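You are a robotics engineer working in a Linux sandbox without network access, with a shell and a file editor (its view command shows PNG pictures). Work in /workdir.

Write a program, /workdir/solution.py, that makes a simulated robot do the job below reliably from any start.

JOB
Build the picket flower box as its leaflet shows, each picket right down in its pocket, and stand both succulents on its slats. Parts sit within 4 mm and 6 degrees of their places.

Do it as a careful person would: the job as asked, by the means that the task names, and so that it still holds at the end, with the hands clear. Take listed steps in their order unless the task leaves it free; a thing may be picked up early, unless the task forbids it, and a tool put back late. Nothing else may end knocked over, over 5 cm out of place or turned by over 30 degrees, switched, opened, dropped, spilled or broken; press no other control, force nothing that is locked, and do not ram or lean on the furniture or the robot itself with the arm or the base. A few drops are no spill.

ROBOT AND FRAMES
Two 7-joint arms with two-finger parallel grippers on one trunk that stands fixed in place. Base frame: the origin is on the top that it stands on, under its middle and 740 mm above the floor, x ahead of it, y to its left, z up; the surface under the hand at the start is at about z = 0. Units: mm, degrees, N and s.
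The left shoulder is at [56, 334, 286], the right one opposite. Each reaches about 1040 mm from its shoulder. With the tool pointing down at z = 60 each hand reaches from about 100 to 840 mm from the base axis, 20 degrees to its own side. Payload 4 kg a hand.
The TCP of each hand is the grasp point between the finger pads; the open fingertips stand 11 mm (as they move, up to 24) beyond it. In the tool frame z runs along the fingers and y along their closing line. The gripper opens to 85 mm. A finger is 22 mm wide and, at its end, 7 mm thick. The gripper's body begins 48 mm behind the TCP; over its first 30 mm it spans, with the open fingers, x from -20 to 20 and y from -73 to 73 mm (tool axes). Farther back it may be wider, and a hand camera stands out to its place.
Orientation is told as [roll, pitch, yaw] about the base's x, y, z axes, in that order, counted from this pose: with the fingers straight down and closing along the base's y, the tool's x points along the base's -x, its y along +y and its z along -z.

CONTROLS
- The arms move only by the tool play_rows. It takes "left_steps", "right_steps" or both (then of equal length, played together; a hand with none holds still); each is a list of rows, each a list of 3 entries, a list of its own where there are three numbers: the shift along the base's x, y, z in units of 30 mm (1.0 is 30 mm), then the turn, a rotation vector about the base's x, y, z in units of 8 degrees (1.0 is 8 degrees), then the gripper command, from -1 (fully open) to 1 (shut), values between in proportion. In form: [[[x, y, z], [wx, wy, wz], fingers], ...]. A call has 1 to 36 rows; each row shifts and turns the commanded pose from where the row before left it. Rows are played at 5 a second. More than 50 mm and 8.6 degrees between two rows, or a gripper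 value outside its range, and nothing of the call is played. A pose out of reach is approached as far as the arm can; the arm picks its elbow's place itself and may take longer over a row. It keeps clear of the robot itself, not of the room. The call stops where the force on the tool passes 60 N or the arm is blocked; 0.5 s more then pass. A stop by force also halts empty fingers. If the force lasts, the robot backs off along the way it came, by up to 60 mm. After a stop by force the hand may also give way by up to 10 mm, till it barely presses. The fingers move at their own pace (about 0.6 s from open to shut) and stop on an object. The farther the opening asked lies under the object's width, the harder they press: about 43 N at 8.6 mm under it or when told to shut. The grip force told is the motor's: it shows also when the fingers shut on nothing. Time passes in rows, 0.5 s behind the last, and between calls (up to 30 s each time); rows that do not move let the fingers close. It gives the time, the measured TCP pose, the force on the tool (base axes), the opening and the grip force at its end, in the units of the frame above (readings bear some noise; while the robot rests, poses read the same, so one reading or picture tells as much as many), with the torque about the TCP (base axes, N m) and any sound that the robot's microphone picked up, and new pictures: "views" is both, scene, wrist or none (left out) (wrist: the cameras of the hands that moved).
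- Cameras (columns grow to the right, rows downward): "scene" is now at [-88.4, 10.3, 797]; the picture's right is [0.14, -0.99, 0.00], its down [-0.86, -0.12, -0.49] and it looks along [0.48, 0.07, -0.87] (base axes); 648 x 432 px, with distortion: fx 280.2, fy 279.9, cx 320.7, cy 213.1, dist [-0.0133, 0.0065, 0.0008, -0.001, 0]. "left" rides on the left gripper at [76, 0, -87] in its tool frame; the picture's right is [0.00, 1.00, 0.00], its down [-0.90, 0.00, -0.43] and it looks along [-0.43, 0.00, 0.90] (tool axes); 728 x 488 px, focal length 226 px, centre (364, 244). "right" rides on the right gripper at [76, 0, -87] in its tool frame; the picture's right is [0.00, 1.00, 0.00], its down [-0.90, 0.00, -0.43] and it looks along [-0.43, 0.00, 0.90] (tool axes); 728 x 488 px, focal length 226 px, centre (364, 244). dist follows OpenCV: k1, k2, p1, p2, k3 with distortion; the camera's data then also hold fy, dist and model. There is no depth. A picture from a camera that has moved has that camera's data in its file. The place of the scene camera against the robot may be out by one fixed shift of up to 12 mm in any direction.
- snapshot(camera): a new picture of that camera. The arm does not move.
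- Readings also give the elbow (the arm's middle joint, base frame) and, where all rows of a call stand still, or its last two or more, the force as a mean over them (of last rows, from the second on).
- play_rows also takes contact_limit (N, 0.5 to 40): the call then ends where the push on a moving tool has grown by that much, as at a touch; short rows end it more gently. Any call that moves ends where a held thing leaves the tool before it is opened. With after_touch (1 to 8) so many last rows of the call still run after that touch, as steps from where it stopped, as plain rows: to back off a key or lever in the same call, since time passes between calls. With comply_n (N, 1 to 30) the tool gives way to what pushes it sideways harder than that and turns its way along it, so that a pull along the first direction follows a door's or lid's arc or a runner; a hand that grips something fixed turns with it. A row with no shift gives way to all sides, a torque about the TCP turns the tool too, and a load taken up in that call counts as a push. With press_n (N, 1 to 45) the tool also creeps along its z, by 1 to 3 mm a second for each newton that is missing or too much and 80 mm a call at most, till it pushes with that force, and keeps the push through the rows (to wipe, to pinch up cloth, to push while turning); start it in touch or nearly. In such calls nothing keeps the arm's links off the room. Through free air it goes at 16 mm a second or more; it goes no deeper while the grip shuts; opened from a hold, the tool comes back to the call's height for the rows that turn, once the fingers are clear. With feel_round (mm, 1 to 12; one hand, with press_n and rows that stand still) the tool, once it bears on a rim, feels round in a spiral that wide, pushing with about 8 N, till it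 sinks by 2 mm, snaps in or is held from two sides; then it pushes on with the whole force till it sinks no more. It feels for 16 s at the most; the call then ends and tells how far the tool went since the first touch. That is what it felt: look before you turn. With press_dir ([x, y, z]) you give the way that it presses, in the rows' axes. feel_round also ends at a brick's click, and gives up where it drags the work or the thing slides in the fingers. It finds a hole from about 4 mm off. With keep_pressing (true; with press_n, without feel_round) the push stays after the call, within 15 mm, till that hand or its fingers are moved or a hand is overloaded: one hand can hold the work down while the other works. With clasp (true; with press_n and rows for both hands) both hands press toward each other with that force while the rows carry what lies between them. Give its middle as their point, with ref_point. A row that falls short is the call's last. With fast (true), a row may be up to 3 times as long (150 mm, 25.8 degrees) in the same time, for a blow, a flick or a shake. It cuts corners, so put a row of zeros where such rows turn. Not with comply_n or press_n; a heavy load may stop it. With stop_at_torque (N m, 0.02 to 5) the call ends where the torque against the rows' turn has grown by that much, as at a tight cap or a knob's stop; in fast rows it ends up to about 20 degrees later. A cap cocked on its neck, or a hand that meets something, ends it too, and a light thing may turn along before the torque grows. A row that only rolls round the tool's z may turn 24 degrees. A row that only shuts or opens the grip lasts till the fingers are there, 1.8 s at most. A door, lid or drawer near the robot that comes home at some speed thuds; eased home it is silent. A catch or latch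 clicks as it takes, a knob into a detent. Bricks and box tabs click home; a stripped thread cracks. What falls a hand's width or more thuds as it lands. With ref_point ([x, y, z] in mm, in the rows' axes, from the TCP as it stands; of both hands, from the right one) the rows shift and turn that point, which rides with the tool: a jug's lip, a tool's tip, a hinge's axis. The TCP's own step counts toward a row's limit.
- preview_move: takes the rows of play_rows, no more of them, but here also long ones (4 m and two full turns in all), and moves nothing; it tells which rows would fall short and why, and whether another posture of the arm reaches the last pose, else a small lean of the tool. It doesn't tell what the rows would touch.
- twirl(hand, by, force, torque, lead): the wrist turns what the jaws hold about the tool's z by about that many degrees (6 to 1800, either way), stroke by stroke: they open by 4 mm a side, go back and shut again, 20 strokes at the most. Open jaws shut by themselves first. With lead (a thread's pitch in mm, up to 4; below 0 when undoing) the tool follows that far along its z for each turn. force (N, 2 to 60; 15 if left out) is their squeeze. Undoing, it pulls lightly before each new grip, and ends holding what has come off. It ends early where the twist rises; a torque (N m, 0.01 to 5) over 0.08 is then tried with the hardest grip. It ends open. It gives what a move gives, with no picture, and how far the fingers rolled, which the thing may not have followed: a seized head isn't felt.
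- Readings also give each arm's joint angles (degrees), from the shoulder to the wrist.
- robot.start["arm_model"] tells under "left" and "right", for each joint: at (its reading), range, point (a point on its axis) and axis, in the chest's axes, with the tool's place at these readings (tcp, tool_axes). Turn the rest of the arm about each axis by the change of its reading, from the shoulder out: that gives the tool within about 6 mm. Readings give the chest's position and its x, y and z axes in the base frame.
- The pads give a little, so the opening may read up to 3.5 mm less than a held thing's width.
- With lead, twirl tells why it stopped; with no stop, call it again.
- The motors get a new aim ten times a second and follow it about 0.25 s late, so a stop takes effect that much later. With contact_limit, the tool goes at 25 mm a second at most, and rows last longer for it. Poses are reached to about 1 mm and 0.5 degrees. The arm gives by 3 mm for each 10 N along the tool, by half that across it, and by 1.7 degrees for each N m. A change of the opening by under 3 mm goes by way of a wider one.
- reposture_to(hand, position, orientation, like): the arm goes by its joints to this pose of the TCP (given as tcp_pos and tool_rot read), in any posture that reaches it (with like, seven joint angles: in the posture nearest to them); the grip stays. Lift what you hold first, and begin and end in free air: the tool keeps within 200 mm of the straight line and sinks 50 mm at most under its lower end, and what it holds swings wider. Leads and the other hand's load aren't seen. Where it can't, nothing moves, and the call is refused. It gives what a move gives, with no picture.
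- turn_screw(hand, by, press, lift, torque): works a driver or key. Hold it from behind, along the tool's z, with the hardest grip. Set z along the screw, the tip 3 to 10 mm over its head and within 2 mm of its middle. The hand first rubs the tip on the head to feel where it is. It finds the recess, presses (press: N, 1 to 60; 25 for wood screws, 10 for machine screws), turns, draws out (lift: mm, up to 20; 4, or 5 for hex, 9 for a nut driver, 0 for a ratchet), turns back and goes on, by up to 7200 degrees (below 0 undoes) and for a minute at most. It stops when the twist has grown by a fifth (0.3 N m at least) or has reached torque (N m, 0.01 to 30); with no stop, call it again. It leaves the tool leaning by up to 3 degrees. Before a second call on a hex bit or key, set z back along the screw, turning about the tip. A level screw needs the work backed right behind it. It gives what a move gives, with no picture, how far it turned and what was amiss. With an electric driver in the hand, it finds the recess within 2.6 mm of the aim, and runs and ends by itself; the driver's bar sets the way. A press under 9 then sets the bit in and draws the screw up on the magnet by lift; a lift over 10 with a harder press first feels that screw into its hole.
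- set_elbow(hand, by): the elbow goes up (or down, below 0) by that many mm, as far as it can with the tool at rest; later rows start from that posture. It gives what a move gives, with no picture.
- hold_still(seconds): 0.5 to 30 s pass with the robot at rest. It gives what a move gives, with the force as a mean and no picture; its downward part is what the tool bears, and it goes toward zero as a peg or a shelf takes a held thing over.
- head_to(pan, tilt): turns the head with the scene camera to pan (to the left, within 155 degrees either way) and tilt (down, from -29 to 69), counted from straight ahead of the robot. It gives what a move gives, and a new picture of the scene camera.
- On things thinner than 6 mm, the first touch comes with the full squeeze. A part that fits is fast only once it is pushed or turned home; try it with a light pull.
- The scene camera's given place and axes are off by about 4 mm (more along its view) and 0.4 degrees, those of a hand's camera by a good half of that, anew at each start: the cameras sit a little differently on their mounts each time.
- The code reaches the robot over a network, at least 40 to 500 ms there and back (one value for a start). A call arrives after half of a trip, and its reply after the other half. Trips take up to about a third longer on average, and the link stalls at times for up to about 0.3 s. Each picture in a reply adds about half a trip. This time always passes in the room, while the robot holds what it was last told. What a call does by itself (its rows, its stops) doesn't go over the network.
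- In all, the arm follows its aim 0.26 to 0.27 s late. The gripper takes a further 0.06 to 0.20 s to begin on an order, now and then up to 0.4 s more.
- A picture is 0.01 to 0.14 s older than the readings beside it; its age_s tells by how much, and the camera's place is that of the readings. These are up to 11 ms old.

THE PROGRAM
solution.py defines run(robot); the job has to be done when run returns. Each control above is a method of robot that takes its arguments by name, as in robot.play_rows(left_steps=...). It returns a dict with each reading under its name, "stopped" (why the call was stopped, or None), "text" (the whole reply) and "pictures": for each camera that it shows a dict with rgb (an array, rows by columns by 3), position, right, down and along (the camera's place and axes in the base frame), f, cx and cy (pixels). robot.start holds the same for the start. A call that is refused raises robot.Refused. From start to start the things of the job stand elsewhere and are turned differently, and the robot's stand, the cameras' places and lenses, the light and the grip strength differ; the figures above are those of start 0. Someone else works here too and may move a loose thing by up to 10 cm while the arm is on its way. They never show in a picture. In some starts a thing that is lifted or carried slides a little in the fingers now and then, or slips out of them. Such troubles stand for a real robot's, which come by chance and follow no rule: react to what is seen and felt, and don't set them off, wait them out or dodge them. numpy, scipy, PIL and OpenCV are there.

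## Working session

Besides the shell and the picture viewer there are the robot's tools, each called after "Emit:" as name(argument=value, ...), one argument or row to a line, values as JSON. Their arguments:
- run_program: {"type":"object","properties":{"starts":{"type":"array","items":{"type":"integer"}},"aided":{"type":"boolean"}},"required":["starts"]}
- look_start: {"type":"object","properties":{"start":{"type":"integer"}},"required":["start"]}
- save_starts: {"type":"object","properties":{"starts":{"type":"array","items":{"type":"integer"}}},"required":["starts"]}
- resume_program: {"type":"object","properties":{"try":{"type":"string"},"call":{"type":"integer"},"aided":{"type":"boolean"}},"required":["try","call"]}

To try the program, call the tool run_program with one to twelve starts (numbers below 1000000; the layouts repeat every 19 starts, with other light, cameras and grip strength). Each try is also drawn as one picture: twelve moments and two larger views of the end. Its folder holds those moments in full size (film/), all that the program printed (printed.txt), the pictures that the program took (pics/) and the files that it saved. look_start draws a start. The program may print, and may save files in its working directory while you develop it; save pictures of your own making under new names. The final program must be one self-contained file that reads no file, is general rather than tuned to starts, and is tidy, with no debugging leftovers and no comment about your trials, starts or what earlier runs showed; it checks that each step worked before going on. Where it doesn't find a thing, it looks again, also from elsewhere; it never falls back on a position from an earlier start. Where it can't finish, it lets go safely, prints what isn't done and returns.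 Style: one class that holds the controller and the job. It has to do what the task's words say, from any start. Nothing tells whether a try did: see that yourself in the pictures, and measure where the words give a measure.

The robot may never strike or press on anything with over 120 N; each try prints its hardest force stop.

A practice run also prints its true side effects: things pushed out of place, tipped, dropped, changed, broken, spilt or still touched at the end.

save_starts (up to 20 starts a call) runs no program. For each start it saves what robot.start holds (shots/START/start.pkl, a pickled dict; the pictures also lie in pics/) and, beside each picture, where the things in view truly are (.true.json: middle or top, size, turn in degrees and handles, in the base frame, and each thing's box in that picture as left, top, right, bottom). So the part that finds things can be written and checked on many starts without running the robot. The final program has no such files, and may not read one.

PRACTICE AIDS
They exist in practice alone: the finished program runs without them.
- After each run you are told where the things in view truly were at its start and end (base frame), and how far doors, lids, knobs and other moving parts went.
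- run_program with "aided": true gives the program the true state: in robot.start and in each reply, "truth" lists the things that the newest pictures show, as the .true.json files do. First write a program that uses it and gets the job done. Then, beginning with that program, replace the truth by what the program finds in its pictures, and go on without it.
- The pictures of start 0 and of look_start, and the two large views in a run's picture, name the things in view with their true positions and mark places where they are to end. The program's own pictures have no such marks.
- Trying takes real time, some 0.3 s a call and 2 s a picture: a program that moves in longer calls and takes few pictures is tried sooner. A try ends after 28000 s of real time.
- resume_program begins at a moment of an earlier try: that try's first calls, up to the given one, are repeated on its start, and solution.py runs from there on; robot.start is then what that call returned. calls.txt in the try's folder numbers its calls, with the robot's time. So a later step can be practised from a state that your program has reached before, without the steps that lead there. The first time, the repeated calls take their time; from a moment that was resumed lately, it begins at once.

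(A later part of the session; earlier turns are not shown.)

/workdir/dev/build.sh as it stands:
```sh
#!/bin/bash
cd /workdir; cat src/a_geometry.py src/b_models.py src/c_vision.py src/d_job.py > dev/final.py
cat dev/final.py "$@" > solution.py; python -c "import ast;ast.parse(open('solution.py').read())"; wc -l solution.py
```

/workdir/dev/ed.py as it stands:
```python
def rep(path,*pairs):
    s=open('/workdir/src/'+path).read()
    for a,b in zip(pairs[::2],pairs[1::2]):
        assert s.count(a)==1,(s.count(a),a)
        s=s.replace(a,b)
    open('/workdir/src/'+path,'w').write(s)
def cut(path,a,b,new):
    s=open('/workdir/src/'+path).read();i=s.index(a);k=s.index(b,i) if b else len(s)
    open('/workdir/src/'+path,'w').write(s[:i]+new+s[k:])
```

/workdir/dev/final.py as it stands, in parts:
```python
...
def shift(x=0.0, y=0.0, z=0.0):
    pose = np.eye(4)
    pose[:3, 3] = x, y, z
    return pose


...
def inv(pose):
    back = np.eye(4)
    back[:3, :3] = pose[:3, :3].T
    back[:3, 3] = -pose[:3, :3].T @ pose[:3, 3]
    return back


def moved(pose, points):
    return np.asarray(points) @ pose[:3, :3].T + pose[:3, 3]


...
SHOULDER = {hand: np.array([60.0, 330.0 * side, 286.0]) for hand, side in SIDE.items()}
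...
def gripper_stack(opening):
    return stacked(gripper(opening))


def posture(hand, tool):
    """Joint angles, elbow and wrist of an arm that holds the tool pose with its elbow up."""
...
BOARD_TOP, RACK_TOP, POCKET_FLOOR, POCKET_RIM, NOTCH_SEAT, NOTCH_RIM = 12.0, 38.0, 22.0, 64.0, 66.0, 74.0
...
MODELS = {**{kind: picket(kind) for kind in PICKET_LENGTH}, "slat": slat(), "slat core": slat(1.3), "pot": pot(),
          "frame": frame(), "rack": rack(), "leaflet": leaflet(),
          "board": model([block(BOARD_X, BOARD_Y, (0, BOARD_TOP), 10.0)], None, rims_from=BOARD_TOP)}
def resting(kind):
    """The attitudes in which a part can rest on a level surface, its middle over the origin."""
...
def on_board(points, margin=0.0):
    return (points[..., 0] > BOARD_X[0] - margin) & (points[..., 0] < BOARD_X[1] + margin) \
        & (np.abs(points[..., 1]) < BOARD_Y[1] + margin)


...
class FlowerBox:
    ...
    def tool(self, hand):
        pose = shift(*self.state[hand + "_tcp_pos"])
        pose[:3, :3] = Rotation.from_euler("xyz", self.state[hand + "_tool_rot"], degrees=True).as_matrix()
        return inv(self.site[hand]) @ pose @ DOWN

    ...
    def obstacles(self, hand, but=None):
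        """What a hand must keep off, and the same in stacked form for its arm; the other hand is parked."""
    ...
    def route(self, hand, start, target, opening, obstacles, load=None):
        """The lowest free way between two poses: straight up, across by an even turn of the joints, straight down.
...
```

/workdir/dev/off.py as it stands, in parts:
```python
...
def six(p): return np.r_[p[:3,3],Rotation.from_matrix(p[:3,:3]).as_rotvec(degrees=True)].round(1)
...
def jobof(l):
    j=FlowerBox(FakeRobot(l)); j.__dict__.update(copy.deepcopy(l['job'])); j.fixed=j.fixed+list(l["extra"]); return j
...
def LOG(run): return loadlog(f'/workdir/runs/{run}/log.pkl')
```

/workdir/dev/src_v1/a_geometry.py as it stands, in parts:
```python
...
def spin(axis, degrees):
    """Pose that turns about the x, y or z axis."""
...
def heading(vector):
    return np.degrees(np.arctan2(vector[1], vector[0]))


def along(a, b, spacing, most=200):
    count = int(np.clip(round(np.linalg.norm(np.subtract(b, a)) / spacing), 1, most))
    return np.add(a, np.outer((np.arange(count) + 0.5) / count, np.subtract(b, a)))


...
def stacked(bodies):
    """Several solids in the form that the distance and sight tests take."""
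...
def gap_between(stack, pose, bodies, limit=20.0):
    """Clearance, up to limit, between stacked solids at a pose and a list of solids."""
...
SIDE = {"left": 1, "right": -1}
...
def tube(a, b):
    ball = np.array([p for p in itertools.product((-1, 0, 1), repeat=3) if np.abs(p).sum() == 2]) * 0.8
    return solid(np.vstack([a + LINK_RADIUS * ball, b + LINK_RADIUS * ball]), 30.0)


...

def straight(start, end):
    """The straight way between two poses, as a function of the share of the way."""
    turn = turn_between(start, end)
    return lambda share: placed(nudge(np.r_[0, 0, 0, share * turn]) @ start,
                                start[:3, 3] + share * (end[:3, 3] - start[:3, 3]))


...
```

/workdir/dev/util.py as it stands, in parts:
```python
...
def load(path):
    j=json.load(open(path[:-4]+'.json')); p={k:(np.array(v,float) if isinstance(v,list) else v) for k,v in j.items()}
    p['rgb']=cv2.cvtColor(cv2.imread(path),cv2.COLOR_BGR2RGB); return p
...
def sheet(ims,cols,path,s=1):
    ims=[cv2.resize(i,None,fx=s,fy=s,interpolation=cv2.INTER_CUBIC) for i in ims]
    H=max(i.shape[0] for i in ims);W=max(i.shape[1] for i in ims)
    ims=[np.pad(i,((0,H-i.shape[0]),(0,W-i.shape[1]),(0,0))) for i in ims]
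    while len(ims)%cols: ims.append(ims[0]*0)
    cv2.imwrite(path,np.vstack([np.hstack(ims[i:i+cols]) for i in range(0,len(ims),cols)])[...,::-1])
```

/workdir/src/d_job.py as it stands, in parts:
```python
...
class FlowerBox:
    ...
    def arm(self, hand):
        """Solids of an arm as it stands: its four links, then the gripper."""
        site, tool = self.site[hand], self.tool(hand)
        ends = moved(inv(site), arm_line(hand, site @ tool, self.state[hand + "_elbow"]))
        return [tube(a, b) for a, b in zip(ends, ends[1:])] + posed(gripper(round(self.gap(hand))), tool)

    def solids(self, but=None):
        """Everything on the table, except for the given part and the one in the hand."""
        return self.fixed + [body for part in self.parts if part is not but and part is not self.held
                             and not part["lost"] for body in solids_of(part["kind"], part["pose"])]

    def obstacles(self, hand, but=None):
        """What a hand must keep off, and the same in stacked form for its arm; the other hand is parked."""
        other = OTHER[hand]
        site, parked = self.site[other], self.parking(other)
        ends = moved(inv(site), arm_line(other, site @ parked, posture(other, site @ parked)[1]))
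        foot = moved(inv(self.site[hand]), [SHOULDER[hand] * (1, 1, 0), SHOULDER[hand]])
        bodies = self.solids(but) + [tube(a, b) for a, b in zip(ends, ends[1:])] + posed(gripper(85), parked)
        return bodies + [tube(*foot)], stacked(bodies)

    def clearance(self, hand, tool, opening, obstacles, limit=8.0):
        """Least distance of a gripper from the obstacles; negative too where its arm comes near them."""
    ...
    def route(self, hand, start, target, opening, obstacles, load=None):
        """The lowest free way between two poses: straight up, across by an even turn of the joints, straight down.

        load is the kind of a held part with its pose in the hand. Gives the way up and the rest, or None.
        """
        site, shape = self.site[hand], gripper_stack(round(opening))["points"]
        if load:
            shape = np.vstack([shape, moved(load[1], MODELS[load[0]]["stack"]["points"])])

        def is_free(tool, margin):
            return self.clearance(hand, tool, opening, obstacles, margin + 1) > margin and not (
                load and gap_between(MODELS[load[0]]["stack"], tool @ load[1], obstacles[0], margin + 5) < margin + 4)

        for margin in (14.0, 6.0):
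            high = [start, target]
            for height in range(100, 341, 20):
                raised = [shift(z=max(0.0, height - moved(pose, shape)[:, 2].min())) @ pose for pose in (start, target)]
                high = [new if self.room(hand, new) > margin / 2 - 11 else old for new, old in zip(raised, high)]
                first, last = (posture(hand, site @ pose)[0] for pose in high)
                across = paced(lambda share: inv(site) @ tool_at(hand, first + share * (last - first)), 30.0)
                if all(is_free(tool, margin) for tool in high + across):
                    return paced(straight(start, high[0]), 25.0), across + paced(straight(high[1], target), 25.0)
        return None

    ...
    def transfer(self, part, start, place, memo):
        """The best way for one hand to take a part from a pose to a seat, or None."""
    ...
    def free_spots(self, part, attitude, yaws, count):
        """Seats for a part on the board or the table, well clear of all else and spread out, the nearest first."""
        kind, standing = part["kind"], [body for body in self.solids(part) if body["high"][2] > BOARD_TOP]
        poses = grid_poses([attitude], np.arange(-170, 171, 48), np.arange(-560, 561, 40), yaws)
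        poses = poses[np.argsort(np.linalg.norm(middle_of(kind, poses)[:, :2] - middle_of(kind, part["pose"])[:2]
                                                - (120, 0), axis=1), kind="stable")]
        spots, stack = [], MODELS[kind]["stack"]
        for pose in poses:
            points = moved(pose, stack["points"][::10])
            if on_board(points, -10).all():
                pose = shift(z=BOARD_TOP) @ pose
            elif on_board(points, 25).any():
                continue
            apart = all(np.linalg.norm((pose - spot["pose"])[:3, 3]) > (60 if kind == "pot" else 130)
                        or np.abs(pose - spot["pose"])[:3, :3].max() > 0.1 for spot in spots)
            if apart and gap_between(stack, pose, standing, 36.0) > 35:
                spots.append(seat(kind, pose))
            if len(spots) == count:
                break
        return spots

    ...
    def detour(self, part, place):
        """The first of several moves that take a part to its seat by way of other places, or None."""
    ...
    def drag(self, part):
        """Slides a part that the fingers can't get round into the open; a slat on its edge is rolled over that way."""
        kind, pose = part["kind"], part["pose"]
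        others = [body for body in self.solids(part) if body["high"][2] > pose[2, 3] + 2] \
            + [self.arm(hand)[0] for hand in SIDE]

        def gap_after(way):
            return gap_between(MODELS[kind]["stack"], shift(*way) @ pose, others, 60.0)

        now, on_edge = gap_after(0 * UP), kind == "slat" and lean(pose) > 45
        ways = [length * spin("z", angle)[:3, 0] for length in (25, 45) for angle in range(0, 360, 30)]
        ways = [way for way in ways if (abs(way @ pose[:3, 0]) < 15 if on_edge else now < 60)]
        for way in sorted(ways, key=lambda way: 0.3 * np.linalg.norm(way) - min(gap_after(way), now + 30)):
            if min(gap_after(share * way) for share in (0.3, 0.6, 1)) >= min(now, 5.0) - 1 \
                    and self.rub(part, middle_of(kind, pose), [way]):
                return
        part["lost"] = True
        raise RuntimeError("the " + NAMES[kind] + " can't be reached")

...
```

Emit:
run_program(
  starts=[70,72,74,75,94,90,88,83],
)

```text
start 70: the program ran to its end; ended at 1020 s after 405 calls; force stops 0; side effects: none; picture: runs/020_start70/film.png
truly, at the start (base frame, mm): pot slat middle [280.0, 345.0, 19.0], turned 0.0 degrees; potted succulent middle [204.0, -359.0, 48.0], turned 17.0 degrees; pot slat middle [280.0, 285.0, 19.0], turned 0.0 degrees; potted succulent middle [385.0, -348.0, 48.0], turned 5.0 degrees; tall green picket middle [426.0, 205.0, 97.0], turned -90.0 degrees; tall green picket middle [426.0, -205.0, 97.0], turned -90.0 degrees; bare pine picket middle [368.0, 205.0, 83.0], turned -90.0 degrees; bare pine picket middle [368.0, -205.0, 83.0], turned -90.0 degrees; bare pine picket middle [252.0, 205.0, 83.0], turned -90.0 degrees; bare pine picket middle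 [310.0, -205.0, 83.0], turned -90.0 degrees; short white picket middle [194.0, 205.0, 70.0], turned -90.0 degrees; short white picket middle [310.0, 205.0, 70.0], turned -90.0 degrees; short white picket middle [194.0, -205.0, 70.0], turned -90.0 degrees; short white picket middle [252.0, -205.0, 70.0], turned -90.0 degrees; flower box leaflet middle [591.0, -127.0, 133.0], turned -92.0 degrees; flower box frame middle [265.0, 0.0, 43.0], turned -90.0 degrees
truly, at the end (base frame, mm): pot slat middle [242.0, 0.0, 73.0], turned -90.0 degrees; potted succulent middle [265.0, -40.0, 116.0], turned 2.0 degrees; pot slat middle [288.0, -1.0, 73.0], turned 90.0 degrees; potted succulent middle [266.0, 39.0, 116.0], turned 5.0 degrees; tall green picket middle [335.0, -1.0, 107.0], turned 90.0 degrees; tall green picket middle [197.0, 0.0, 107.0], turned 90.0 degrees; bare pine picket middle [335.0, 58.0, 93.0], turned 90.0 degrees; bare pine picket middle [334.0, -59.0, 93.0], turned 90.0 degrees; bare pine picket middle [198.0, 58.0, 93.0], turned -90.0 degrees; bare pine picket middle [197.0, -58.0, 93.0], turned -90.0 degrees; short white picket middle [237.0, 98.0, 80.0], turned 180.0 degrees; short white picket middle [296.0, 97.0, 80.0], turned 180.0 degrees; short white picket middle [237.0, -99.0, 80.0], turned 0.0 degrees; short white picket middle [295.0, -99.0, 80.0], turned -1.0 degrees

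calls 405 clock 1019.2 probes 14

start 72: the program ran to its end; ended at 1107 s after 410 calls; force stops 0; side effects: none; picture: runs/020_start72/film.png
truly, at the start (base frame, mm): pot slat middle [280.0, 245.0, 19.0], turned 0.0 degrees; potted succulent middle [188.0, -406.0, 48.0], turned 99.0 degrees; pot slat middle [280.0, 185.0, 19.0], turned 0.0 degrees; potted succulent middle [367.0, -372.0, 48.0], turned 180.0 degrees; tall green picket middle [426.0, 105.0, 97.0], turned -90.0 degrees; tall green picket middle [426.0, -305.0, 97.0], turned -90.0 degrees; bare pine picket middle [368.0, 105.0, 83.0], turned -90.0 degrees; bare pine picket middle [368.0, -305.0, 83.0], turned -90.0 degrees; bare pine picket middle [252.0, 105.0, 83.0], turned -90.0 degrees; bare pine picket middle [310.0, -305.0, 83.0], turned -90.0 degrees; short white picket middle [194.0, 105.0, 70.0], turned -90.0 degrees; short white picket middle [310.0, 105.0, 70.0], turned -90.0 degrees; short white picket middle [194.0, -305.0, 70.0], turned -90.0 degrees; short white picket middle [252.0, -305.0, 70.0], turned -90.0 degrees; flower box leaflet middle [591.0, -127.0, 133.0], turned -89.0 degrees; picket board middle [310.0, -100.0, 19.0], turned -90.0 degrees
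truly, at the end (base frame, mm): pot slat middle [242.0, -101.0, 73.0], turned -90.0 degrees; potted succulent middle [265.0, -141.0, 116.0], turned 175.0 degrees; pot slat middle [288.0, -100.0, 73.0], turned 90.0 degrees; potted succulent middle [266.0, -60.0, 116.0], turned -173.0 degrees; tall green picket middle [197.0, -101.0, 107.0], turned -90.0 degrees; tall green picket middle [333.0, -100.0, 107.0], turned 90.0 degrees; bare pine picket middle [334.0, -42.0, 93.0], turned 90.0 degrees; bare pine picket middle [334.0, -160.0, 93.0], turned 90.0 degrees; bare pine picket middle [197.0, -160.0, 93.0], turned 90.0 degrees; bare pine picket middle [196.0, -43.0, 93.0], turned 90.0 degrees; short white picket middle [236.0, -3.0, 80.0], turned -180.0 degrees; short white picket middle [295.0, -2.0, 80.0], turned -180.0 degrees; short white picket middle [295.0, -199.0, 80.0], turned 0.0 degrees; short white picket middle [236.0, -199.0, 80.0], turned 0.0 degrees
 352 pick(move(right <pot [ 101.5 -272.2 12. 0. 0. 0. ] R> cost 48 grip [ 0. -0. 52. -180. -0. -0.] open 74/74 to [ 0. 40. 80. 0. 
 357 hunt(<pot [ 137.3 -345.7 12. 0. 0. 0. ] R LOST>) -> None <pot [ 137.7 -345.6 12. 0. 0. 0. ] R> cpu24
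calls 410 clock 1106.2 probes 14

start 74: the program ran to its end; ended at 1145 s after 454 calls; force stops 0; side effects: none; picture: runs/020_start74/film.png
truly, at the start (base frame, mm): pot slat middle [330.0, 345.0, 19.0], turned 0.0 degrees; potted succulent middle [265.0, -280.0, 48.0], turned -101.0 degrees; pot slat middle [340.0, 270.0, 19.0], turned 175.0 degrees; potted succulent middle [427.0, -318.0, 48.0], turned 107.0 degrees; tall green picket middle [476.0, 205.0, 97.0], turned -90.0 degrees; tall green picket middle [476.0, -205.0, 97.0], turned -90.0 degrees; bare pine picket middle [418.0, 205.0, 83.0], turned -90.0 degrees; bare pine picket middle [418.0, -205.0, 83.0], turned -90.0 degrees; bare pine picket middle [302.0, 205.0, 83.0], turned -90.0 degrees; bare pine picket middle [360.0, -205.0, 83.0], turned -90.0 degrees; short white picket middle [244.0, 205.0, 70.0], turned -90.0 degrees; short white picket middle [360.0, 205.0, 70.0], turned -90.0 degrees; short white picket middle [244.0, -205.0, 70.0], turned -90.0 degrees; short white picket middle [302.0, -205.0, 70.0], turned -90.0 degrees; flower box frame middle [315.0, 0.0, 43.0], turned -90.0 degrees; picket board middle [360.0, 0.0, 19.0], turned -90.0 degrees
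truly, at the end (base frame, mm): pot slat middle [338.0, 1.0, 73.0], turned -90.0 degrees; potted succulent middle [314.0, -38.0, 116.0], turned 110.0 degrees; pot slat middle [292.0, 1.0, 73.0], turned 90.0 degrees; potted succulent middle [316.0, 41.0, 116.0], turned -118.0 degrees; tall green picket middle [247.0, 1.0, 107.0], turned -90.0 degrees; tall green picket middle [384.0, 0.0, 107.0], turned 90.0 degrees; bare pine picket middle [384.0, 59.0, 93.0], turned 89.0 degrees; bare pine picket middle [246.0, -57.0, 93.0], turned -90.0 degrees; bare pine picket middle [247.0, 59.0, 93.0], turned -90.0 degrees; bare pine picket middle [384.0, -58.0, 93.0], turned -90.0 degrees; short white picket middle [344.0, -97.0, 80.0], turned 180.0 degrees; short white picket middle [285.0, 99.0, 80.0], turned 179.0 degrees; short white picket middle [345.0, 98.0, 80.0], turned 0.0 degrees; short white picket middle [285.0, -97.0, 80.0], turned 0.0 degrees
 59 detour(<slat [ 22.6 270.3 12. 0. 0. -4.4] L>, seat(slat [-23. 0. 66.])) -> move(right <slat [ 22.6 270.3 12. 0. 0. -4.4] L> co
 448 is_seated(<slat [ 23. 0. 66. -0. -0. -90.] S seated>, [view56]) -> False 
calls 454 clock 1144.8 probes 16

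start 75: the program ran to its end; ended at 1177 s after 483 calls; force stops 0; side effects: none; picture: runs/020_start75/film.png
truly, at the start (base frame, mm): pot slat middle [330.0, 345.0, 19.0], turned 0.0 degrees; potted succulent middle [146.0, -369.0, 26.0], turned -136.0 degrees; pot slat middle [330.0, 285.0, 19.0], turned 0.0 degrees; potted succulent middle [401.0, -286.0, 48.0], turned -25.0 degrees; tall green picket middle [476.0, 205.0, 97.0], turned -90.0 degrees; tall green picket middle [476.0, -205.0, 97.0], turned -90.0 degrees; bare pine picket middle [418.0, 205.0, 83.0], turned -90.0 degrees; bare pine picket middle [418.0, -205.0, 83.0], turned -90.0 degrees; bare pine picket middle [302.0, 205.0, 83.0], turned -90.0 degrees; bare pine picket middle [360.0, -205.0, 83.0], turned -90.0 degrees; short white picket middle [244.0, 205.0, 70.0], turned -90.0 degrees; short white picket middle [360.0, 205.0, 70.0], turned -90.0 degrees; short white picket middle [244.0, -205.0, 70.0], turned -90.0 degrees; short white picket middle [302.0, -205.0, 70.0], turned -90.0 degrees; flower box frame middle [315.0, 0.0, 43.0], turned -90.0 degrees; picket board middle [360.0, 0.0, 19.0], turned -90.0 degrees
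truly, at the end (base frame, mm): pot slat middle [293.0, 1.0, 73.0], turned -90.0 degrees; potted succulent middle [315.0, -39.0, 116.0], turned 71.0 degrees; pot slat middle [340.0, 1.0, 73.0], turned 90.0 degrees; potted succulent middle [317.0, 41.0, 116.0], turned -25.0 degrees; tall green picket middle [385.0, 0.0, 107.0], turned -90.0 degrees; tall green picket middle [247.0, 0.0, 107.0], turned -90.0 degrees; bare pine picket middle [385.0, 60.0, 93.0], turned -90.0 degrees; bare pine picket middle [248.0, -58.0, 93.0], turned -90.0 degrees; bare pine picket middle [247.0, 60.0, 93.0], turned -90.0 degrees; bare pine picket middle [384.0, -58.0, 93.0], turned -90.0 degrees; short white picket middle [345.0, 98.0, 80.0], turned -180.0 degrees; short white picket middle [287.0, 99.0, 80.0], turned -180.0 degrees; short white picket middle [346.0, -97.0, 80.0], turned 0.0 degrees; short white picket middle [287.0, -97.0, 80.0], turned 0.0 degrees
 419 detour(<pot [-134.2 -370.5 19.6 -113.8 1.5 138. ] L>, seat(pot [ 0. -40. 80.])) -> move(right <pot [-134.2 -370.5 19.6 -113.8
 436 detour(<pot [-122.9 -514. 19.6 -61.4 60.9 74.5] L>, seat(pot [ 0. -40. 80.])) -> move(left <pot [-122.9 -514. 19.6 -61.4 60.9
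calls 483 clock 1176.7 probes 18

start 94: the program ran to its end; ended at 1173 s after 500 calls; force stops 0; side effects: none; picture: runs/020_start94/film.png
truly, at the start (base frame, mm): pot slat middle [330.0, 345.0, 19.0], turned 0.0 degrees; potted succulent middle [146.0, -369.0, 26.0], turned -136.0 degrees; pot slat middle [330.0, 285.0, 19.0], turned 0.0 degrees; potted succulent middle [401.0, -286.0, 48.0], turned -25.0 degrees; tall green picket middle [476.0, 205.0, 97.0], turned -90.0 degrees; tall green picket middle [476.0, -205.0, 97.0], turned -90.0 degrees; bare pine picket middle [418.0, 205.0, 83.0], turned -90.0 degrees; bare pine picket middle [418.0, -205.0, 83.0], turned -90.0 degrees; bare pine picket middle [302.0, 205.0, 83.0], turned -90.0 degrees; bare pine picket middle [360.0, -205.0, 83.0], turned -90.0 degrees; short white picket middle [244.0, 205.0, 70.0], turned -90.0 degrees; short white picket middle [360.0, 205.0, 70.0], turned -90.0 degrees; short white picket middle [244.0, -205.0, 70.0], turned -90.0 degrees; short white picket middle [302.0, -205.0, 70.0], turned -90.0 degrees; flower box frame middle [315.0, 0.0, 43.0], turned -90.0 degrees; picket board middle [360.0, 0.0, 19.0], turned -90.0 degrees
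truly, at the end (base frame, mm): pot slat middle [292.0, 0.0, 73.0], turned -90.0 degrees; potted succulent middle [314.0, -40.0, 116.0], turned 11.0 degrees; pot slat middle [338.0, 0.0, 73.0], turned 90.0 degrees; potted succulent middle [315.0, 41.0, 116.0], turned 95.0 degrees; tall green picket middle [383.0, -1.0, 107.0], turned 90.0 degrees; tall green picket middle [247.0, 0.0, 107.0], turned -90.0 degrees; bare pine picket middle [383.0, 59.0, 93.0], turned 90.0 degrees; bare pine picket middle [246.0, -58.0, 93.0], turned -90.0 degrees; bare pine picket middle [247.0, 58.0, 93.0], turned 90.0 degrees; bare pine picket middle [383.0, -58.0, 93.0], turned -90.0 degrees; short white picket middle [343.0, 98.0, 80.0], turned 180.0 degrees; short white picket middle [286.0, 99.0, 80.0], turned 0.0 degrees; short white picket middle [343.0, -98.0, 80.0], turned 0.0 degrees; short white picket middle [286.0, -99.0, 80.0], turned -180.0 degrees
 86 is_seated(<slat [-23. 0. 66. 0. -0. -90.] S seated>, [view15]) -> False 
 416 detour(<pot [-133.6 -369.7 19.6 -113.8 1.4 138.1] L>, seat(pot [ 0. -40. 80.])) -> move(right <pot [-133.6 -369.7 19.6 -113.8
 442 hunt(<pot [-121.5 -544.2 19.6 -62.1 60.5 75.3] L LOST>) -> None <pot [-121.5 -545.6 19.6 -62. 60.5 75.2] L> cpu24
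 457 detour(<pot [-121.5 -545.6 19.6 -62. 60.5 75.2] L>, seat(pot [ 0. -40. 80.])) -> move(right <pot [-121.5 -545.6 19.6 -62. 60.
calls 500 clock 1173.1 probes 17

start 90: the program ran to its end; ended at 1152 s after 460 calls; force stops 0; side effects: none; picture: runs/020_start90/film.png
truly, at the start (base frame, mm): pot slat middle [330.0, 295.0, 19.0], turned 0.0 degrees; potted succulent middle [162.0, -227.0, 27.0], turned -136.0 degrees; pot slat middle [330.0, 235.0, 19.0], turned 0.0 degrees; potted succulent middle [390.0, -365.0, 48.0], turned -10.0 degrees; tall green picket middle [476.0, 155.0, 97.0], turned -90.0 degrees; tall green picket middle [476.0, -255.0, 97.0], turned -90.0 degrees; bare pine picket middle [418.0, 155.0, 83.0], turned -90.0 degrees; bare pine picket middle [418.0, -255.0, 83.0], turned -90.0 degrees; bare pine picket middle [302.0, 155.0, 83.0], turned -90.0 degrees; bare pine picket middle [360.0, -255.0, 83.0], turned -90.0 degrees; short white picket middle [244.0, 155.0, 70.0], turned -90.0 degrees; short white picket middle [360.0, 155.0, 70.0], turned -90.0 degrees; short white picket middle [244.0, -255.0, 70.0], turned -90.0 degrees; short white picket middle [302.0, -255.0, 70.0], turned -90.0 degrees; flower box frame middle [315.0, -50.0, 43.0], turned -90.0 degrees; picket board middle [360.0, -50.0, 19.0], turned -90.0 degrees
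truly, at the end (base frame, mm): pot slat middle [292.0, -50.0, 73.0], turned -90.0 degrees; potted succulent middle [316.0, -91.0, 116.0], turned -131.0 degrees; pot slat middle [339.0, -50.0, 73.0], turned 90.0 degrees; potted succulent middle [317.0, -11.0, 116.0], turned -10.0 degrees; tall green picket middle [247.0, -50.0, 107.0], turned 90.0 degrees; tall green picket middle [384.0, -51.0, 107.0], turned -90.0 degrees; bare pine picket middle [385.0, 9.0, 93.0], turned 90.0 degrees; bare pine picket middle [246.0, -109.0, 93.0], turned -90.0 degrees; bare pine picket middle [247.0, 10.0, 93.0], turned -90.0 degrees; bare pine picket middle [384.0, -109.0, 93.0], turned 90.0 degrees; short white picket middle [346.0, 48.0, 80.0], turned 180.0 degrees; short white picket middle [287.0, 48.0, 80.0], turned 0.0 degrees; short white picket middle [345.0, -148.0, 80.0], turned 0.0 degrees; short white picket middle [286.0, -148.0, 80.0], turned 0.0 degrees
 394 detour(<pot [-122.9 -194.6 19.6 -97.8 27.2 118.6] L>, seat(pot [ 0. -40. 80.])) -> move(left <pot [-122.9 -194.6 19.6 -97.8 2
 414 detour(<pot [-171. 45.5 19.6 -61.1 61.1 74.1] L>, seat(pot [ 0. -40. 80.])) -> move(right <pot [-171. 45.5 19.6 -61.1 61.1 74
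calls 460 clock 1152.0 probes 16

start 88: the program ran to its end; ended at 1057 s after 439 calls; force stops 0; side effects: none; picture: runs/020_start88/film.png
truly, at the start (base frame, mm): pot slat middle [330.0, 245.0, 19.0], turned 0.0 degrees; potted succulent middle [141.0, -395.0, 26.0], turned 87.0 degrees; pot slat middle [330.0, 185.0, 19.0], turned 0.0 degrees; potted succulent middle [367.0, -378.0, 48.0], turned -178.0 degrees; tall green picket middle [476.0, 105.0, 97.0], turned -90.0 degrees; tall green picket middle [476.0, -305.0, 97.0], turned -90.0 degrees; bare pine picket middle [418.0, 105.0, 83.0], turned -90.0 degrees; bare pine picket middle [418.0, -305.0, 83.0], turned -90.0 degrees; bare pine picket middle [302.0, 105.0, 83.0], turned -90.0 degrees; bare pine picket middle [360.0, -305.0, 83.0], turned -90.0 degrees; short white picket middle [244.0, 105.0, 70.0], turned -90.0 degrees; short white picket middle [360.0, 105.0, 70.0], turned -90.0 degrees; short white picket middle [244.0, -305.0, 70.0], turned -90.0 degrees; short white picket middle [302.0, -305.0, 70.0], turned -90.0 degrees; flower box leaflet middle [639.0, -71.0, 133.0], turned -92.0 degrees; picket board middle [360.0, -100.0, 19.0], turned -90.0 degrees
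truly, at the end (base frame, mm): pot slat middle [293.0, -101.0, 73.0], turned 90.0 degrees; potted succulent middle [315.0, -142.0, 116.0], turned 57.0 degrees; pot slat middle [339.0, -102.0, 73.0], turned 90.0 degrees; potted succulent middle [316.0, -61.0, 116.0], turned -172.0 degrees; tall green picket middle [247.0, -101.0, 107.0], turned 90.0 degrees; tall green picket middle [385.0, -100.0, 107.0], turned -90.0 degrees; bare pine picket middle [247.0, -42.0, 93.0], turned -90.0 degrees; bare pine picket middle [384.0, -159.0, 93.0], turned -90.0 degrees; bare pine picket middle [385.0, -43.0, 93.0], turned -90.0 degrees; bare pine picket middle [246.0, -159.0, 93.0], turned -90.0 degrees; short white picket middle [287.0, -3.0, 80.0], turned 180.0 degrees; short white picket middle [346.0, -3.0, 80.0], turned 180.0 degrees; short white picket middle [344.0, -199.0, 80.0], turned 0.0 degrees; short white picket middle [286.0, -198.0, 80.0], turned 0.0 degrees
 392 detour(<pot [-137.5 -292.5 19.6 112.3 4.4 -136.2] L>, seat(pot [ 0. -40. 80.])) -> move(right <pot [-137.5 -292.5 19.6 112.3 
calls 439 clock 1057.2 probes 16

start 83: the program ran to its end; ended at 970 s after 381 calls; force stops 0; side effects: none; picture: runs/020_start83/film.png
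truly, at the start (base frame, mm): pot slat middle [330.0, 295.0, 19.0], turned 0.0 degrees; potted succulent middle [241.0, -341.0, 48.0], turned -129.0 degrees; pot slat middle [330.0, 235.0, 19.0], turned 0.0 degrees; potted succulent middle [431.0, -468.0, 26.0], turned -162.0 degrees; tall green picket middle [476.0, 155.0, 97.0], turned -90.0 degrees; tall green picket middle [476.0, -255.0, 97.0], turned -90.0 degrees; bare pine picket middle [418.0, 155.0, 83.0], turned -90.0 degrees; bare pine picket middle [418.0, -255.0, 83.0], turned -90.0 degrees; bare pine picket middle [302.0, 155.0, 83.0], turned -90.0 degrees; bare pine picket middle [360.0, -255.0, 83.0], turned -90.0 degrees; short white picket middle [244.0, 155.0, 70.0], turned -90.0 degrees; short white picket middle [360.0, 155.0, 70.0], turned -90.0 degrees; short white picket middle [244.0, -255.0, 70.0], turned -90.0 degrees; short white picket middle [302.0, -255.0, 70.0], turned -90.0 degrees; flower box leaflet middle [643.0, -19.0, 133.0], turned -90.0 degrees; flower box frame middle [315.0, -50.0, 43.0], turned -90.0 degrees
truly, at the end (base frame, mm): pot slat middle [293.0, -50.0, 73.0], turned -90.0 degrees; potted succulent middle [316.0, -11.0, 116.0], turned -158.0 degrees; pot slat middle [338.0, -50.0, 73.0], turned 90.0 degrees; potted succulent middle [315.0, -90.0, 116.0], turned -64.0 degrees; tall green picket middle [384.0, -50.0, 107.0], turned 90.0 degrees; tall green picket middle [246.0, -49.0, 107.0], turned -90.0 degrees; bare pine picket middle [385.0, 8.0, 93.0], turned 90.0 degrees; bare pine picket middle [246.0, -108.0, 93.0], turned -90.0 degrees; bare pine picket middle [247.0, 8.0, 93.0], turned 90.0 degrees; bare pine picket middle [384.0, -108.0, 93.0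], turned -90.0 degrees; short white picket middle [345.0, 49.0, 80.0], turned -180.0 degrees; short white picket middle [287.0, 48.0, 80.0], turned 0.0 degrees; short white picket middle [287.0, -148.0, 80.0], turned 0.0 degrees; short white picket middle [345.0, -149.0, 80.0], turned 0.0 degrees

calls 381 clock 969.9 probes 15
```

```bash
cd /workdir; grep -H '!!' runs/0{14,15,16,17,18,20}*/trace.txt 2>/dev/null | grep -viE 'stopped|touch|contact' | sed 's/  */ /g' | cut -c1-190 | head -30; echo; grep -h '!!' runs/020*/trace.txt | sed -E 's/^ *!! [0-9]+ //; s/[0-9.-]+/N/g' | cut -c1-110 | sort | uniq -c | sort -rn | head; sed -n '424,430p' runs/020_start94/calls.txt; ls runs/020_start94/film
```

```text
runs/020_start94/trace.txt: !! 428 play_rows ['the right upper arm leant on something, up to 6 N']
runs/020_start94/trace.txt: !! 429 play_rows ['the right upper arm leant on something, up to 7 N']

     85 play_rows ["stopped in row N (right hand): the force on the tool changed by as much as was asked; the commande
     71 play_rows ["stopped in row N (left hand): the force on the tool changed by as much as was asked; the commanded
      2 play_rows ['the right upper arm leant on something, up to N N']
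424 971.1 s play_rows
425 972.2 s play_rows
426 973.9 s play_rows
427 975.8 s play_rows
428 979.9 s play_rows
429 986.5 s play_rows
430 986.5 s snapshot
00_0s.png
01_29s.png
02_79s.png
03_143s.png
04_203s.png
05_289s.png
06_446s.png
07_612s.png
08_758s.png
09_889s.png
10_1094s.png
11_1173s.png
```

```bash
cd /workdir; cat > dev/t.py <<'E'
exec(open('/workdir/dev/off.py').read())
L=LOG('020_start94'); a,b=L[50],L[51]; j=jobof(a); hand='right'
part=min([p for p in j.parts if p['kind']=='pot' and not p['seat']],key=lambda p:p['pose'][0,3])
jb=jobof(b); j.in_hand=jb.in_hand; j.held=part
start=shift(z=15)@part['pose']@inv(j.in_hand); target=jb.tool(hand)
print('a',a['st']['right_joint angles'],a['st']['right_elbow'],'b',b['st']['right_joint angles'],b['st']['right_elbow'])
up,rest=j.route(hand,start,target,46,j.obstacles(hand),('pot',j.in_hand)); site=j.site[hand]
def seg(p,a,b):
    t=np.clip((p-a)@(b-a)/((b-a)@(b-a)),0,1); return np.linalg.norm(p-a-t[:,None]*(b-a),axis=1)
for i,t in enumerate(up+rest):
    T=site@t; q,el,wr=posture(hand,T)
    g=moved(T,gripper_stack(46)['points']); pot=moved(T@j.in_hand,MODELS['pot']['stack']['points'])
    print('up' if i<len(up) else '  ',T[:3,3].round(),q.round(),el.round(),'grip-upper %.0f pot-upper %.0f pot-column %.0f'%(seg(g,SHOULDER[hand],el).min(),seg(pot,SHOULDER[hand],el).min(),seg(pot,SHOULDER[hand],SHOULDER[hand]*(1,1,0)).min()))
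im=cv2.imread('/workdir/runs/020_start94/film/09_889s.png')
sheet([a['pic']['rgb'],b['pic']['rgb'],L[52]['pic']['rgb']],3,'/workdir/dev/m.png',.8)
E
python dev/t.py
```

```text
a [3.0, 34.1, 15.3, 131.2, -1.2, 56.0, 12.4] [298.5, -322.6, 635.6] b [-45.2, 51.3, 38.7, 116.2, -35.1, 71.9, 20.6] [284.5, -569.6, 544.9]
up [ 175. -369.   53.] [ -8.  42.   0. 131.   6.  48.   1.] [ 340. -369.  598.] grip-upper 201 pot-upper 218 pot-column 56
up [ 175. -369.   70.] [ -8.  39.   0. 131.   5.  52.   1.] [ 323. -366.  613.] grip-upper 194 pot-upper 202 pot-column 56
up [ 175. -369.   93.] [ -8.  35.   0. 130.   5.  56.   2.] [ 300. -363.  630.] grip-upper 181 pot-upper 181 pot-column 56
up [ 175. -369.  117.] [ -8.  31.   0. 129.   5.  60.   2.] [ 276. -360.  646.] grip-upper 170 pot-upper 160 pot-column 56
up [ 175. -369.  140.] [ -8.  27.   0. 128.   5.  65.   3.] [ 252. -357.  660.] grip-upper 160 pot-upper 140 pot-column 56
up [ 175. -369.  163.] [ -8.  24.   0. 127.   4.  70.   3.] [ 228. -353.  671.] grip-upper 149 pot-upper 121 pot-column 56
up [ 175. -369.  186.] [ -8.  20.   0. 126.   4.  75.   4.] [ 206. -350.  680.] grip-upper 135 pot-upper 103 pot-column 56
up [ 175. -369.  209.] [ -8.  17.   0. 124.   4.  80.   4.] [ 185. -347.  688.] grip-upper 124 pot-upper 87 pot-column 56
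up [ 175. -369.  232.] [ -8.  15.   0. 122.   4.  84.   4.] [ 165. -344.  693.] grip-upper 113 pot-upper 73 pot-column 56
up [ 175. -369.  255.] [ -8.  12.   0. 120.   4.  89.   5.] [ 147. -342.  698.] grip-upper 102 pot-upper 62 pot-column 56
up [ 175. -369.  278.] [ -8.  10.   0. 117.   4.  94.   5.] [ 131. -340.  701.] grip-upper 95 pot-upper 56 pot-column 56
up [ 175. -369.  301.] [ -8.   8.   0. 115.   4.  99.   5.] [ 116. -338.  703.] grip-upper 92 pot-upper 53 pot-column 58
up [ 175. -369.  325.] [ -8.   6.   0. 112.   4. 103.   6.] [ 104. -336.  704.] grip-upper 90 pot-upper 52 pot-column 64
up [ 175. -369.  341.] [ -8.   5.   0. 110.   4. 106.   6.] [  96. -335.  705.] grip-upper 89 pot-upper 51 pot-column 72
up [ 175. -369.  349.] [ -8.   5.   0. 109.   4. 108.   6.] [  93. -335.  705.] grip-upper 89 pot-upper 51 pot-column 76
   [ 177. -370.  349.] [-10.   5.   0. 108.   4. 108.   5.] [  95. -336.  705.] grip-upper 92 pot-upper 52 pot-column 78
   [ 181. -374.  348.] [-14.   6.   0. 107.   3. 108.   4.] [  99. -340.  705.] grip-upper 98 pot-upper 55 pot-column 80
   [ 185. -381.  348.] [-19.   6.   0. 106.   1. 108.   2.] [ 104. -345.  704.] grip-upper 106 pot-upper 61 pot-column 84
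   [ 190. -388.  348.] [-24.   7.   0. 105.  -0. 108.  -0.] [ 109. -352.  703.] grip-upper 114 pot-upper 67 pot-column 90
   [ 194. -397.  348.] [-29.   8.   0. 104.  -2. 108.  -2.] [ 112. -359.  703.] grip-upper 119 pot-upper 73 pot-column 97
   [ 198. -407.  347.] [-35.   9.   0. 103.  -3. 108.  -4.] [ 114. -368.  702.] grip-upper 123 pot-upper 80 pot-column 106
   [ 201. -418.  347.] [-40.  10.   0. 102.  -4. 108.  -6.] [ 116. -376.  701.] grip-upper 128 pot-upper 87 pot-column 114
   [ 202. -431.  347.] [-45.  11.   0. 101.  -6. 108.  -8.] [ 116. -386.  699.] grip-upper 133 pot-upper 96 pot-column 122
   [ 203. -445.  348.] [-50.  12.   0. 100.  -7. 108. -10.] [ 114. -395.  698.] grip-upper 139 pot-upper 105 pot-column 130
   [ 202. -459.  348.] [-55.  13.   0.  99.  -9. 108. -12.] [ 112. -405.  697.] grip-upper 145 pot-upper 114 pot-column 139
   [ 200. -475.  348.] [-61.  13.   0.  98. -10. 109. -14.] [ 108. -415.  695.] grip-upper 151 pot-upper 122 pot-column 149
   [ 196. -491.  348.] [-66.  14.   0.  97. -11. 109. -16.] [ 102. -425.  694.] grip-upper 158 pot-upper 131 pot-column 159
   [ 192. -503.  349.] [-70.  15.   0.  96. -12. 109. -18.] [  98. -431.  693.] grip-upper 163 pot-upper 137 pot-column 167
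   [ 189. -509.  349.] [-71.  15.   0.  95. -13. 109. -18.] [  95. -435.  692.] grip-upper 165 pot-upper 140 pot-column 170
   [ 189. -509.  339.] [-71.  16.   0.  97. -13. 107. -18.] [  96. -438.  691.] grip-upper 167 pot-upper 142 pot-column 168
   [ 189. -509.  321.] [-71.  17.   0.  99. -13. 104. -17.] [  99. -445.  689.] grip-upper 170 pot-upper 145 pot-column 164
   [ 189. -509.  296.] [-71.  18.   0. 102. -12. 100. -16.] [ 102. -455.  686.] grip-upper 176 pot-upper 150 pot-column 161
   [ 189. -509.  272.] [-71.  20.   0. 104. -12.  96. -15.] [ 106. -467.  681.] grip-upper 182 pot-upper 156 pot-column 161
   [ 189. -509.  248.] [-71.  22.   0. 106. -12.  91. -14.] [ 111. -480.  676.] grip-upper 189 pot-upper 163 pot-column 161
   [ 189. -509.  223.] [-71.  24.   0. 108. -12.  87. -14.] [ 116. -495.  669.] grip-upper 196 pot-upper 171 pot-column 161
   [ 189. -509.  199.] [-71.  27.   0. 110. -12.  83. -13.] [ 121. -510.  661.] grip-upper 205 pot-upper 181 pot-column 161
   [ 189. -509.  175.] [-71.  30.   0. 112. -12.  79. -12.] [ 126. -527.  652.] grip-upper 215 pot-upper 191 pot-column 161
   [ 189. -509.  151.] [-71.  32.   0. 113. -13.  75. -11.] [ 132. -544.  641.] grip-upper 226 pot-upper 204 pot-column 161
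   [ 189. -509.  126.] [-71.  35.   0. 114. -13.  71. -10.] [ 138. -561.  629.] grip-upper 237 pot-upper 219 pot-column 161
   [ 189. -509.  102.] [-71.  39.   0. 115. -13.  67.  -9.] [ 144. -579.  615.] grip-upper 244 pot-upper 235 pot-column 161
   [ 189. -509.   78.] [-71.  42.   0. 115. -14.  64.  -8.] [ 150. -597.  599.] grip-upper 251 pot-upper 253 pot-column 161
   [ 189. -509.   61.] [-71.  44.   0. 115. -14.  61.  -7.] [ 154. -609.  587.] grip-upper 256 pot-upper 266 pot-column 161
   [ 189. -509.   52.] [-71.  46.   0. 115. -14.  60.  -7.] [ 156. -615.  581.] grip-upper 259 pot-upper 272 pot-column 161
```

View /workdir/dev/m.png

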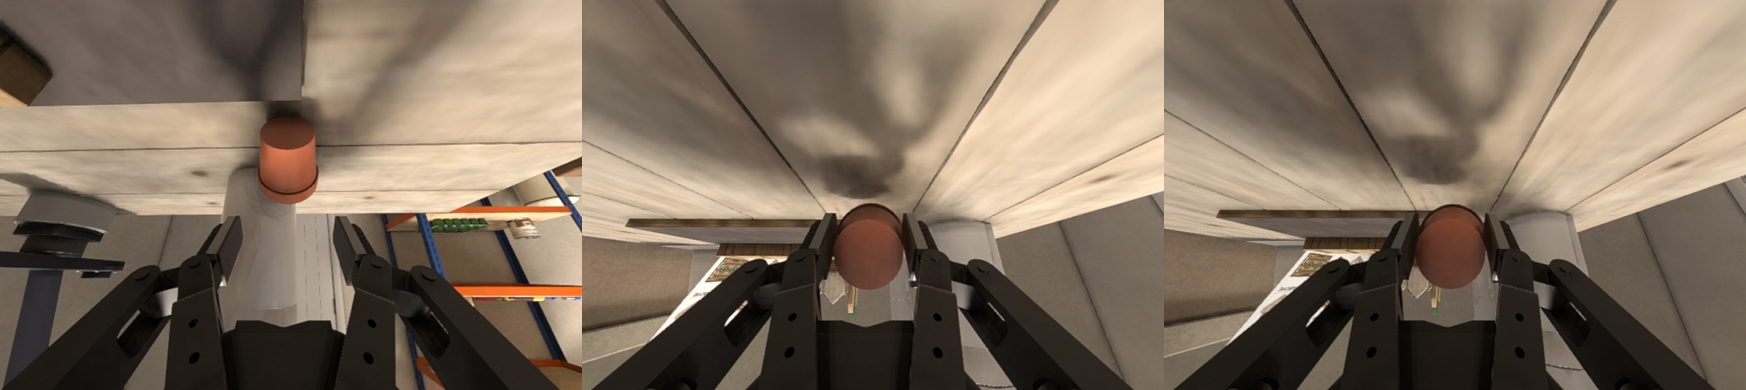

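```bash
cd /workdir; python - <<'E'
import sys; sys.path.insert(0,'dev')
from ed import *
rep('a_geometry.py','''def straight(start, end):''','''def crowds_arm(hand, tool, points):
    """Whether points of a carried part, in the base frame, come near the foot, shoulder or upper arm."""
    upper_arm = along(SHOULDER[hand], posture(hand, tool)[1], 30.0)
    return (np.hypot(*(points - SHOULDER[hand])[:, :2].T) < np.where(points[:, 2] < 200, 51, 85)).any() \\
        or np.linalg.norm(points[::4, None] - upper_arm, axis=2).min() < 85


def straight(start, end):''')
rep('d_job.py',
'''        foot = moved(inv(self.site[hand]), [SHOULDER[hand] * (1, 1, 0), SHOULDER[hand]])
''','',
'''        return bodies + [tube(*foot)], stacked(bodies)
''','''        return bodies, stacked(bodies)
''',
'''        site, shape = self.site[hand], gripper_stack(round(opening))["points"]
        if load:
            shape = np.vstack([shape, moved(load[1], MODELS[load[0]]["stack"]["points"])])

        def is_free(tool, margin):
            return self.clearance(hand, tool, opening, obstacles, margin + 1) > margin and not (
                load and gap_between(MODELS[load[0]]["stack"], tool @ load[1], obstacles[0], margin + 5) < margin + 4)
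''','''        site, shape = self.site[hand], gripper_stack(round(opening))["points"]
        if load:
            carried = MODELS[load[0]]["stack"]
            shape = np.vstack([shape, moved(load[1], carried["points"])])

        def is_free(tool, margin):
            return self.clearance(hand, tool, opening, obstacles, margin + 1) > margin and not (
                load and (gap_between(carried, tool @ load[1], obstacles[0], margin + 5) < margin + 4
                          or crowds_arm(hand, site @ tool, moved(site @ tool @ load[1], carried["points"]))))
''',
'''        kind, standing = part["kind"], [body for body in self.solids(part) if body["high"][2] > BOARD_TOP]
''','''        kind, standing = part["kind"], self.standing(BOARD_TOP, part)
''',
'''        kind, pose = part["kind"], part["pose"]
        others = [body for body in self.solids(part) if body["high"][2] > pose[2, 3] + 2] \\
            + [self.arm(hand)[0] for hand in SIDE]
''','''        kind, pose = part["kind"], part["pose"]
        others = self.standing(pose[2, 3] + 2, part)
''',
'''    def obstacles(self, hand, but=None):''','''    def standing(self, height, but):
        """What rises above a height, the feet of the arms included."""
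        return [body for body in self.solids(but) if body["high"][2] > height] + [self.arm(hand)[0] for hand in SIDE]

    def obstacles(self, hand, but=None):''')
E
sed -i 's/^im=cv2.*//; s/^sheet.*//' dev/t.py; python dev/t.py | cut -c1-130 | awk 'NR%2'
cat > dev/t2.py <<'E'
# plans for lying pots anywhere near the right foot, after the box is built
exec(open('/workdir/dev/off.py').read())
L=LOG('020_start94'); a=L[50]; rng=np.random.default_rng(int(sys.argv[1]))
for i in range(14):
    j=jobof(a); part=min([p for p in j.parts if p['kind']=='pot' and not p['seat']],key=lambda p:p['pose'][0,3])
    while True:
        ang,r=rng.uniform(-100,100),rng.uniform(80,150); base=np.array([60+r*np.cos(np.radians(ang)),-330+r*np.sin(np.radians(ang)),0])
        pose=inv(j.site['right'])@shift(*base)@spin('z',rng.uniform(0,360))@resting('pot')[1]
        pts=moved(pose,MODELS['pot']['stack']['points']); rad=np.hypot(*(moved(j.site['right'],pts)-SHOULDER['right'])[:,:2].T).min()
        if rad>48 and not on_board(pts,2).any(): break
    part['pose']=pose; t=time.process_time(); place=j.seats[-1]
    m=j.transfer(part,pose,place,{}) or j.detour(part,place)
    print(base.round(),'axis %.0f'%heading(pose[:3,2]),'rad %.0f'%rad,m and (m['hand'],round(m['cost']),six(m['target'])[:3]),'%.0fs'%(time.process_time()-t),flush=True)
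E
python dev/t2.py 1 > /tmp/a.txt 2>&1 & python dev/t2.py 2 > /tmp/b.txt 2>&1; wait; cat /tmp/a.txt /tmp/b.txt | tr -s ' '
```

```text
a [3.0, 34.1, 15.3, 131.2, -1.2, 56.0, 12.4] [298.5, -322.6, 635.6] b [-45.2, 51.3, 38.7, 116.2, -35.1, 71.9, 20.6] [284.5, -569.6
up [ 175. -369.   67.] [ -8.  40.   0. 131.   5.  51.   1.] [ 326. -367.  610.] grip-upper 195 pot-upper 205 pot-column 56
up [ 175. -369.  108.] [ -8.  33.   0. 130.   5.  59.   2.] [ 285. -361.  640.] grip-upper 174 pot-upper 168 pot-column 56
up [ 175. -369.  129.] [ -8.  29.   0. 129.   5.  63.   3.] [ 263. -358.  653.] grip-upper 164 pot-upper 150 pot-column 56
   [ 180. -375.  128.] [-14.  30.   0. 128.   3.  64.   1.] [ 263. -380.  651.] grip-upper 170 pot-upper 152 pot-column 61
   [ 189. -389.  127.] [-24.  31.   0. 125.   0.  65.  -1.] [ 256. -418.  648.] grip-upper 182 pot-upper 160 pot-column 73
   [ 196. -407.  127.] [-35.  32.   0. 123.  -3.  67.  -3.] [ 242. -456.  644.] grip-upper 194 pot-upper 170 pot-column 89
   [ 201. -431.  127.] [-45.  33.   0. 120.  -6.  68.  -5.] [ 220. -491.  640.] grip-upper 206 pot-upper 182 pot-column 108
   [ 201. -459.  127.] [-55.  34.   0. 118.  -9.  69.  -7.] [ 192. -522.  636.] grip-upper 218 pot-upper 194 pot-column 129
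   [ 195. -491.  128.] [-66.  35.   0. 115. -11.  71.  -9.] [ 158. -548.  632.] grip-upper 230 pot-upper 209 pot-column 149
   [ 189. -509.  129.] [-71.  35.   0. 114. -13.  71. -10.] [ 137. -559.  630.] grip-upper 236 pot-upper 217 pot-column 161
   [ 189. -509.  108.] [-71.  38.   0. 114. -13.  68.  -9.] [ 143. -575.  618.] grip-upper 243 pot-upper 231 pot-column 161
   [ 189. -509.   71.] [-71.  43.   0. 115. -14.  63.  -8.] [ 151. -601.  595.] grip-upper 253 pot-upper 258 pot-column 161
   [ 189. -509.   52.] [-71.  46.   0. 115. -14.  60.  -7.] [ 156. -615.  581.] grip-upper 259 pot-upper 272 pot-column 161
[ 60. -228. 0.] axis 153 rad 71 None 2s
[ 105. -231. 0.] axis -162 rad 73 ('left', 145, array([-170. , -75.3, 19.6])) 5s
[ 50. -462. 0.] axis -166 rad 106 None 2s
[ 172. -406. 0.] axis 109 rad 100 ('right', 174, array([ -1. , -345. , 31.6])) 5s
[ 148. -344. 0.] axis 145 rad 54 ('right', 198, array([-122. , -515.3, 19.6])) 7s
[ 110. -415. 0.] axis -90 rad 57 ('right', 108, array([ 22., -520., 0.])) 2s
[ 142. -409. 0.] axis -7 rad 74 ('right', 102, array([ 70., -480., -0.])) 2s
[ 55. -199. 0.] axis -165 rad 100 ('left', 191, array([ 22. , -284.7, 31.6])) 8s
[ 125. -394. 0.] axis -11 rad 51 None 4s
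[ 148. -325. 0.] axis -135 rad 52 ('left', 183, array([ -61.3, -320. , 31.6])) 4s
[ 130. -229. 0.] axis -30 rad 96 ('right', 153, array([ -0., -40., 80.])) 0s
[ 56. -447. 0.] axis 166 rad 86 ('right', 202, array([-122. , -515.3, 19.6])) 8s
[ 65. -455. 0.] axis -53 rad 84 ('right', 109, array([ 22., -480., -0.])) 2s
[ 153. -299. 0.] axis -57 rad 73 None 2s
[ 128. -405. 0.] axis -67 rad 60 ('right', 102, array([ 70., -480., 0.])) 2s
[ 78. -451. 0.] axis -98 rad 82 ('right', 109, array([ 22., -480., 0.])) 2s
[ 162. -268. 0.] axis 54 rad 78 ('left', 172, array([ 9.3, -320. , 31.6])) 5s
[ 147. -364. 0.] axis 125 rad 58 ('right', 200, array([-122. , -515.3, 19.6])) 7s
[ 177. -416. 0.] axis 170 rad 109 ('right', 98, array([ 9.3, -320. , 31.6])) 5s
[ 128. -275. 0.] axis 38 rad 48 None 13s
[ 132. -452. 0.] axis -115 rad 107 ('right', 116, array([ -0., -40., 80.])) 0s
[ 103. -213. 0.] axis 147 rad 100 ('left', 203, array([-170. , -4.7, 19.6])) 11s
[ 107. -225. 0.] axis -111 rad 78 ('right', 103, array([ 9.3, -320. , 31.6])) 7s
[ 159. -392. 0.] axis 78 rad 84 ('right', 199, array([-122. , -515.3, 19.6])) 7s
[ 125. -243. 0.] axis 71 rad 68 ('left', 123, array([-170., -40., -0.])) 6s
[ 98. -414. 0.] axis -142 rad 67 None 1s
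[ 79. -440. 0.] axis 176 rad 80 ('right', 202, array([-122. , -515.3, 19.6])) 7s
[ 137. -238. 0.] axis -138 rad 83 ('left', 65, array([-170. , -75.3, 19.6])) 6s
```

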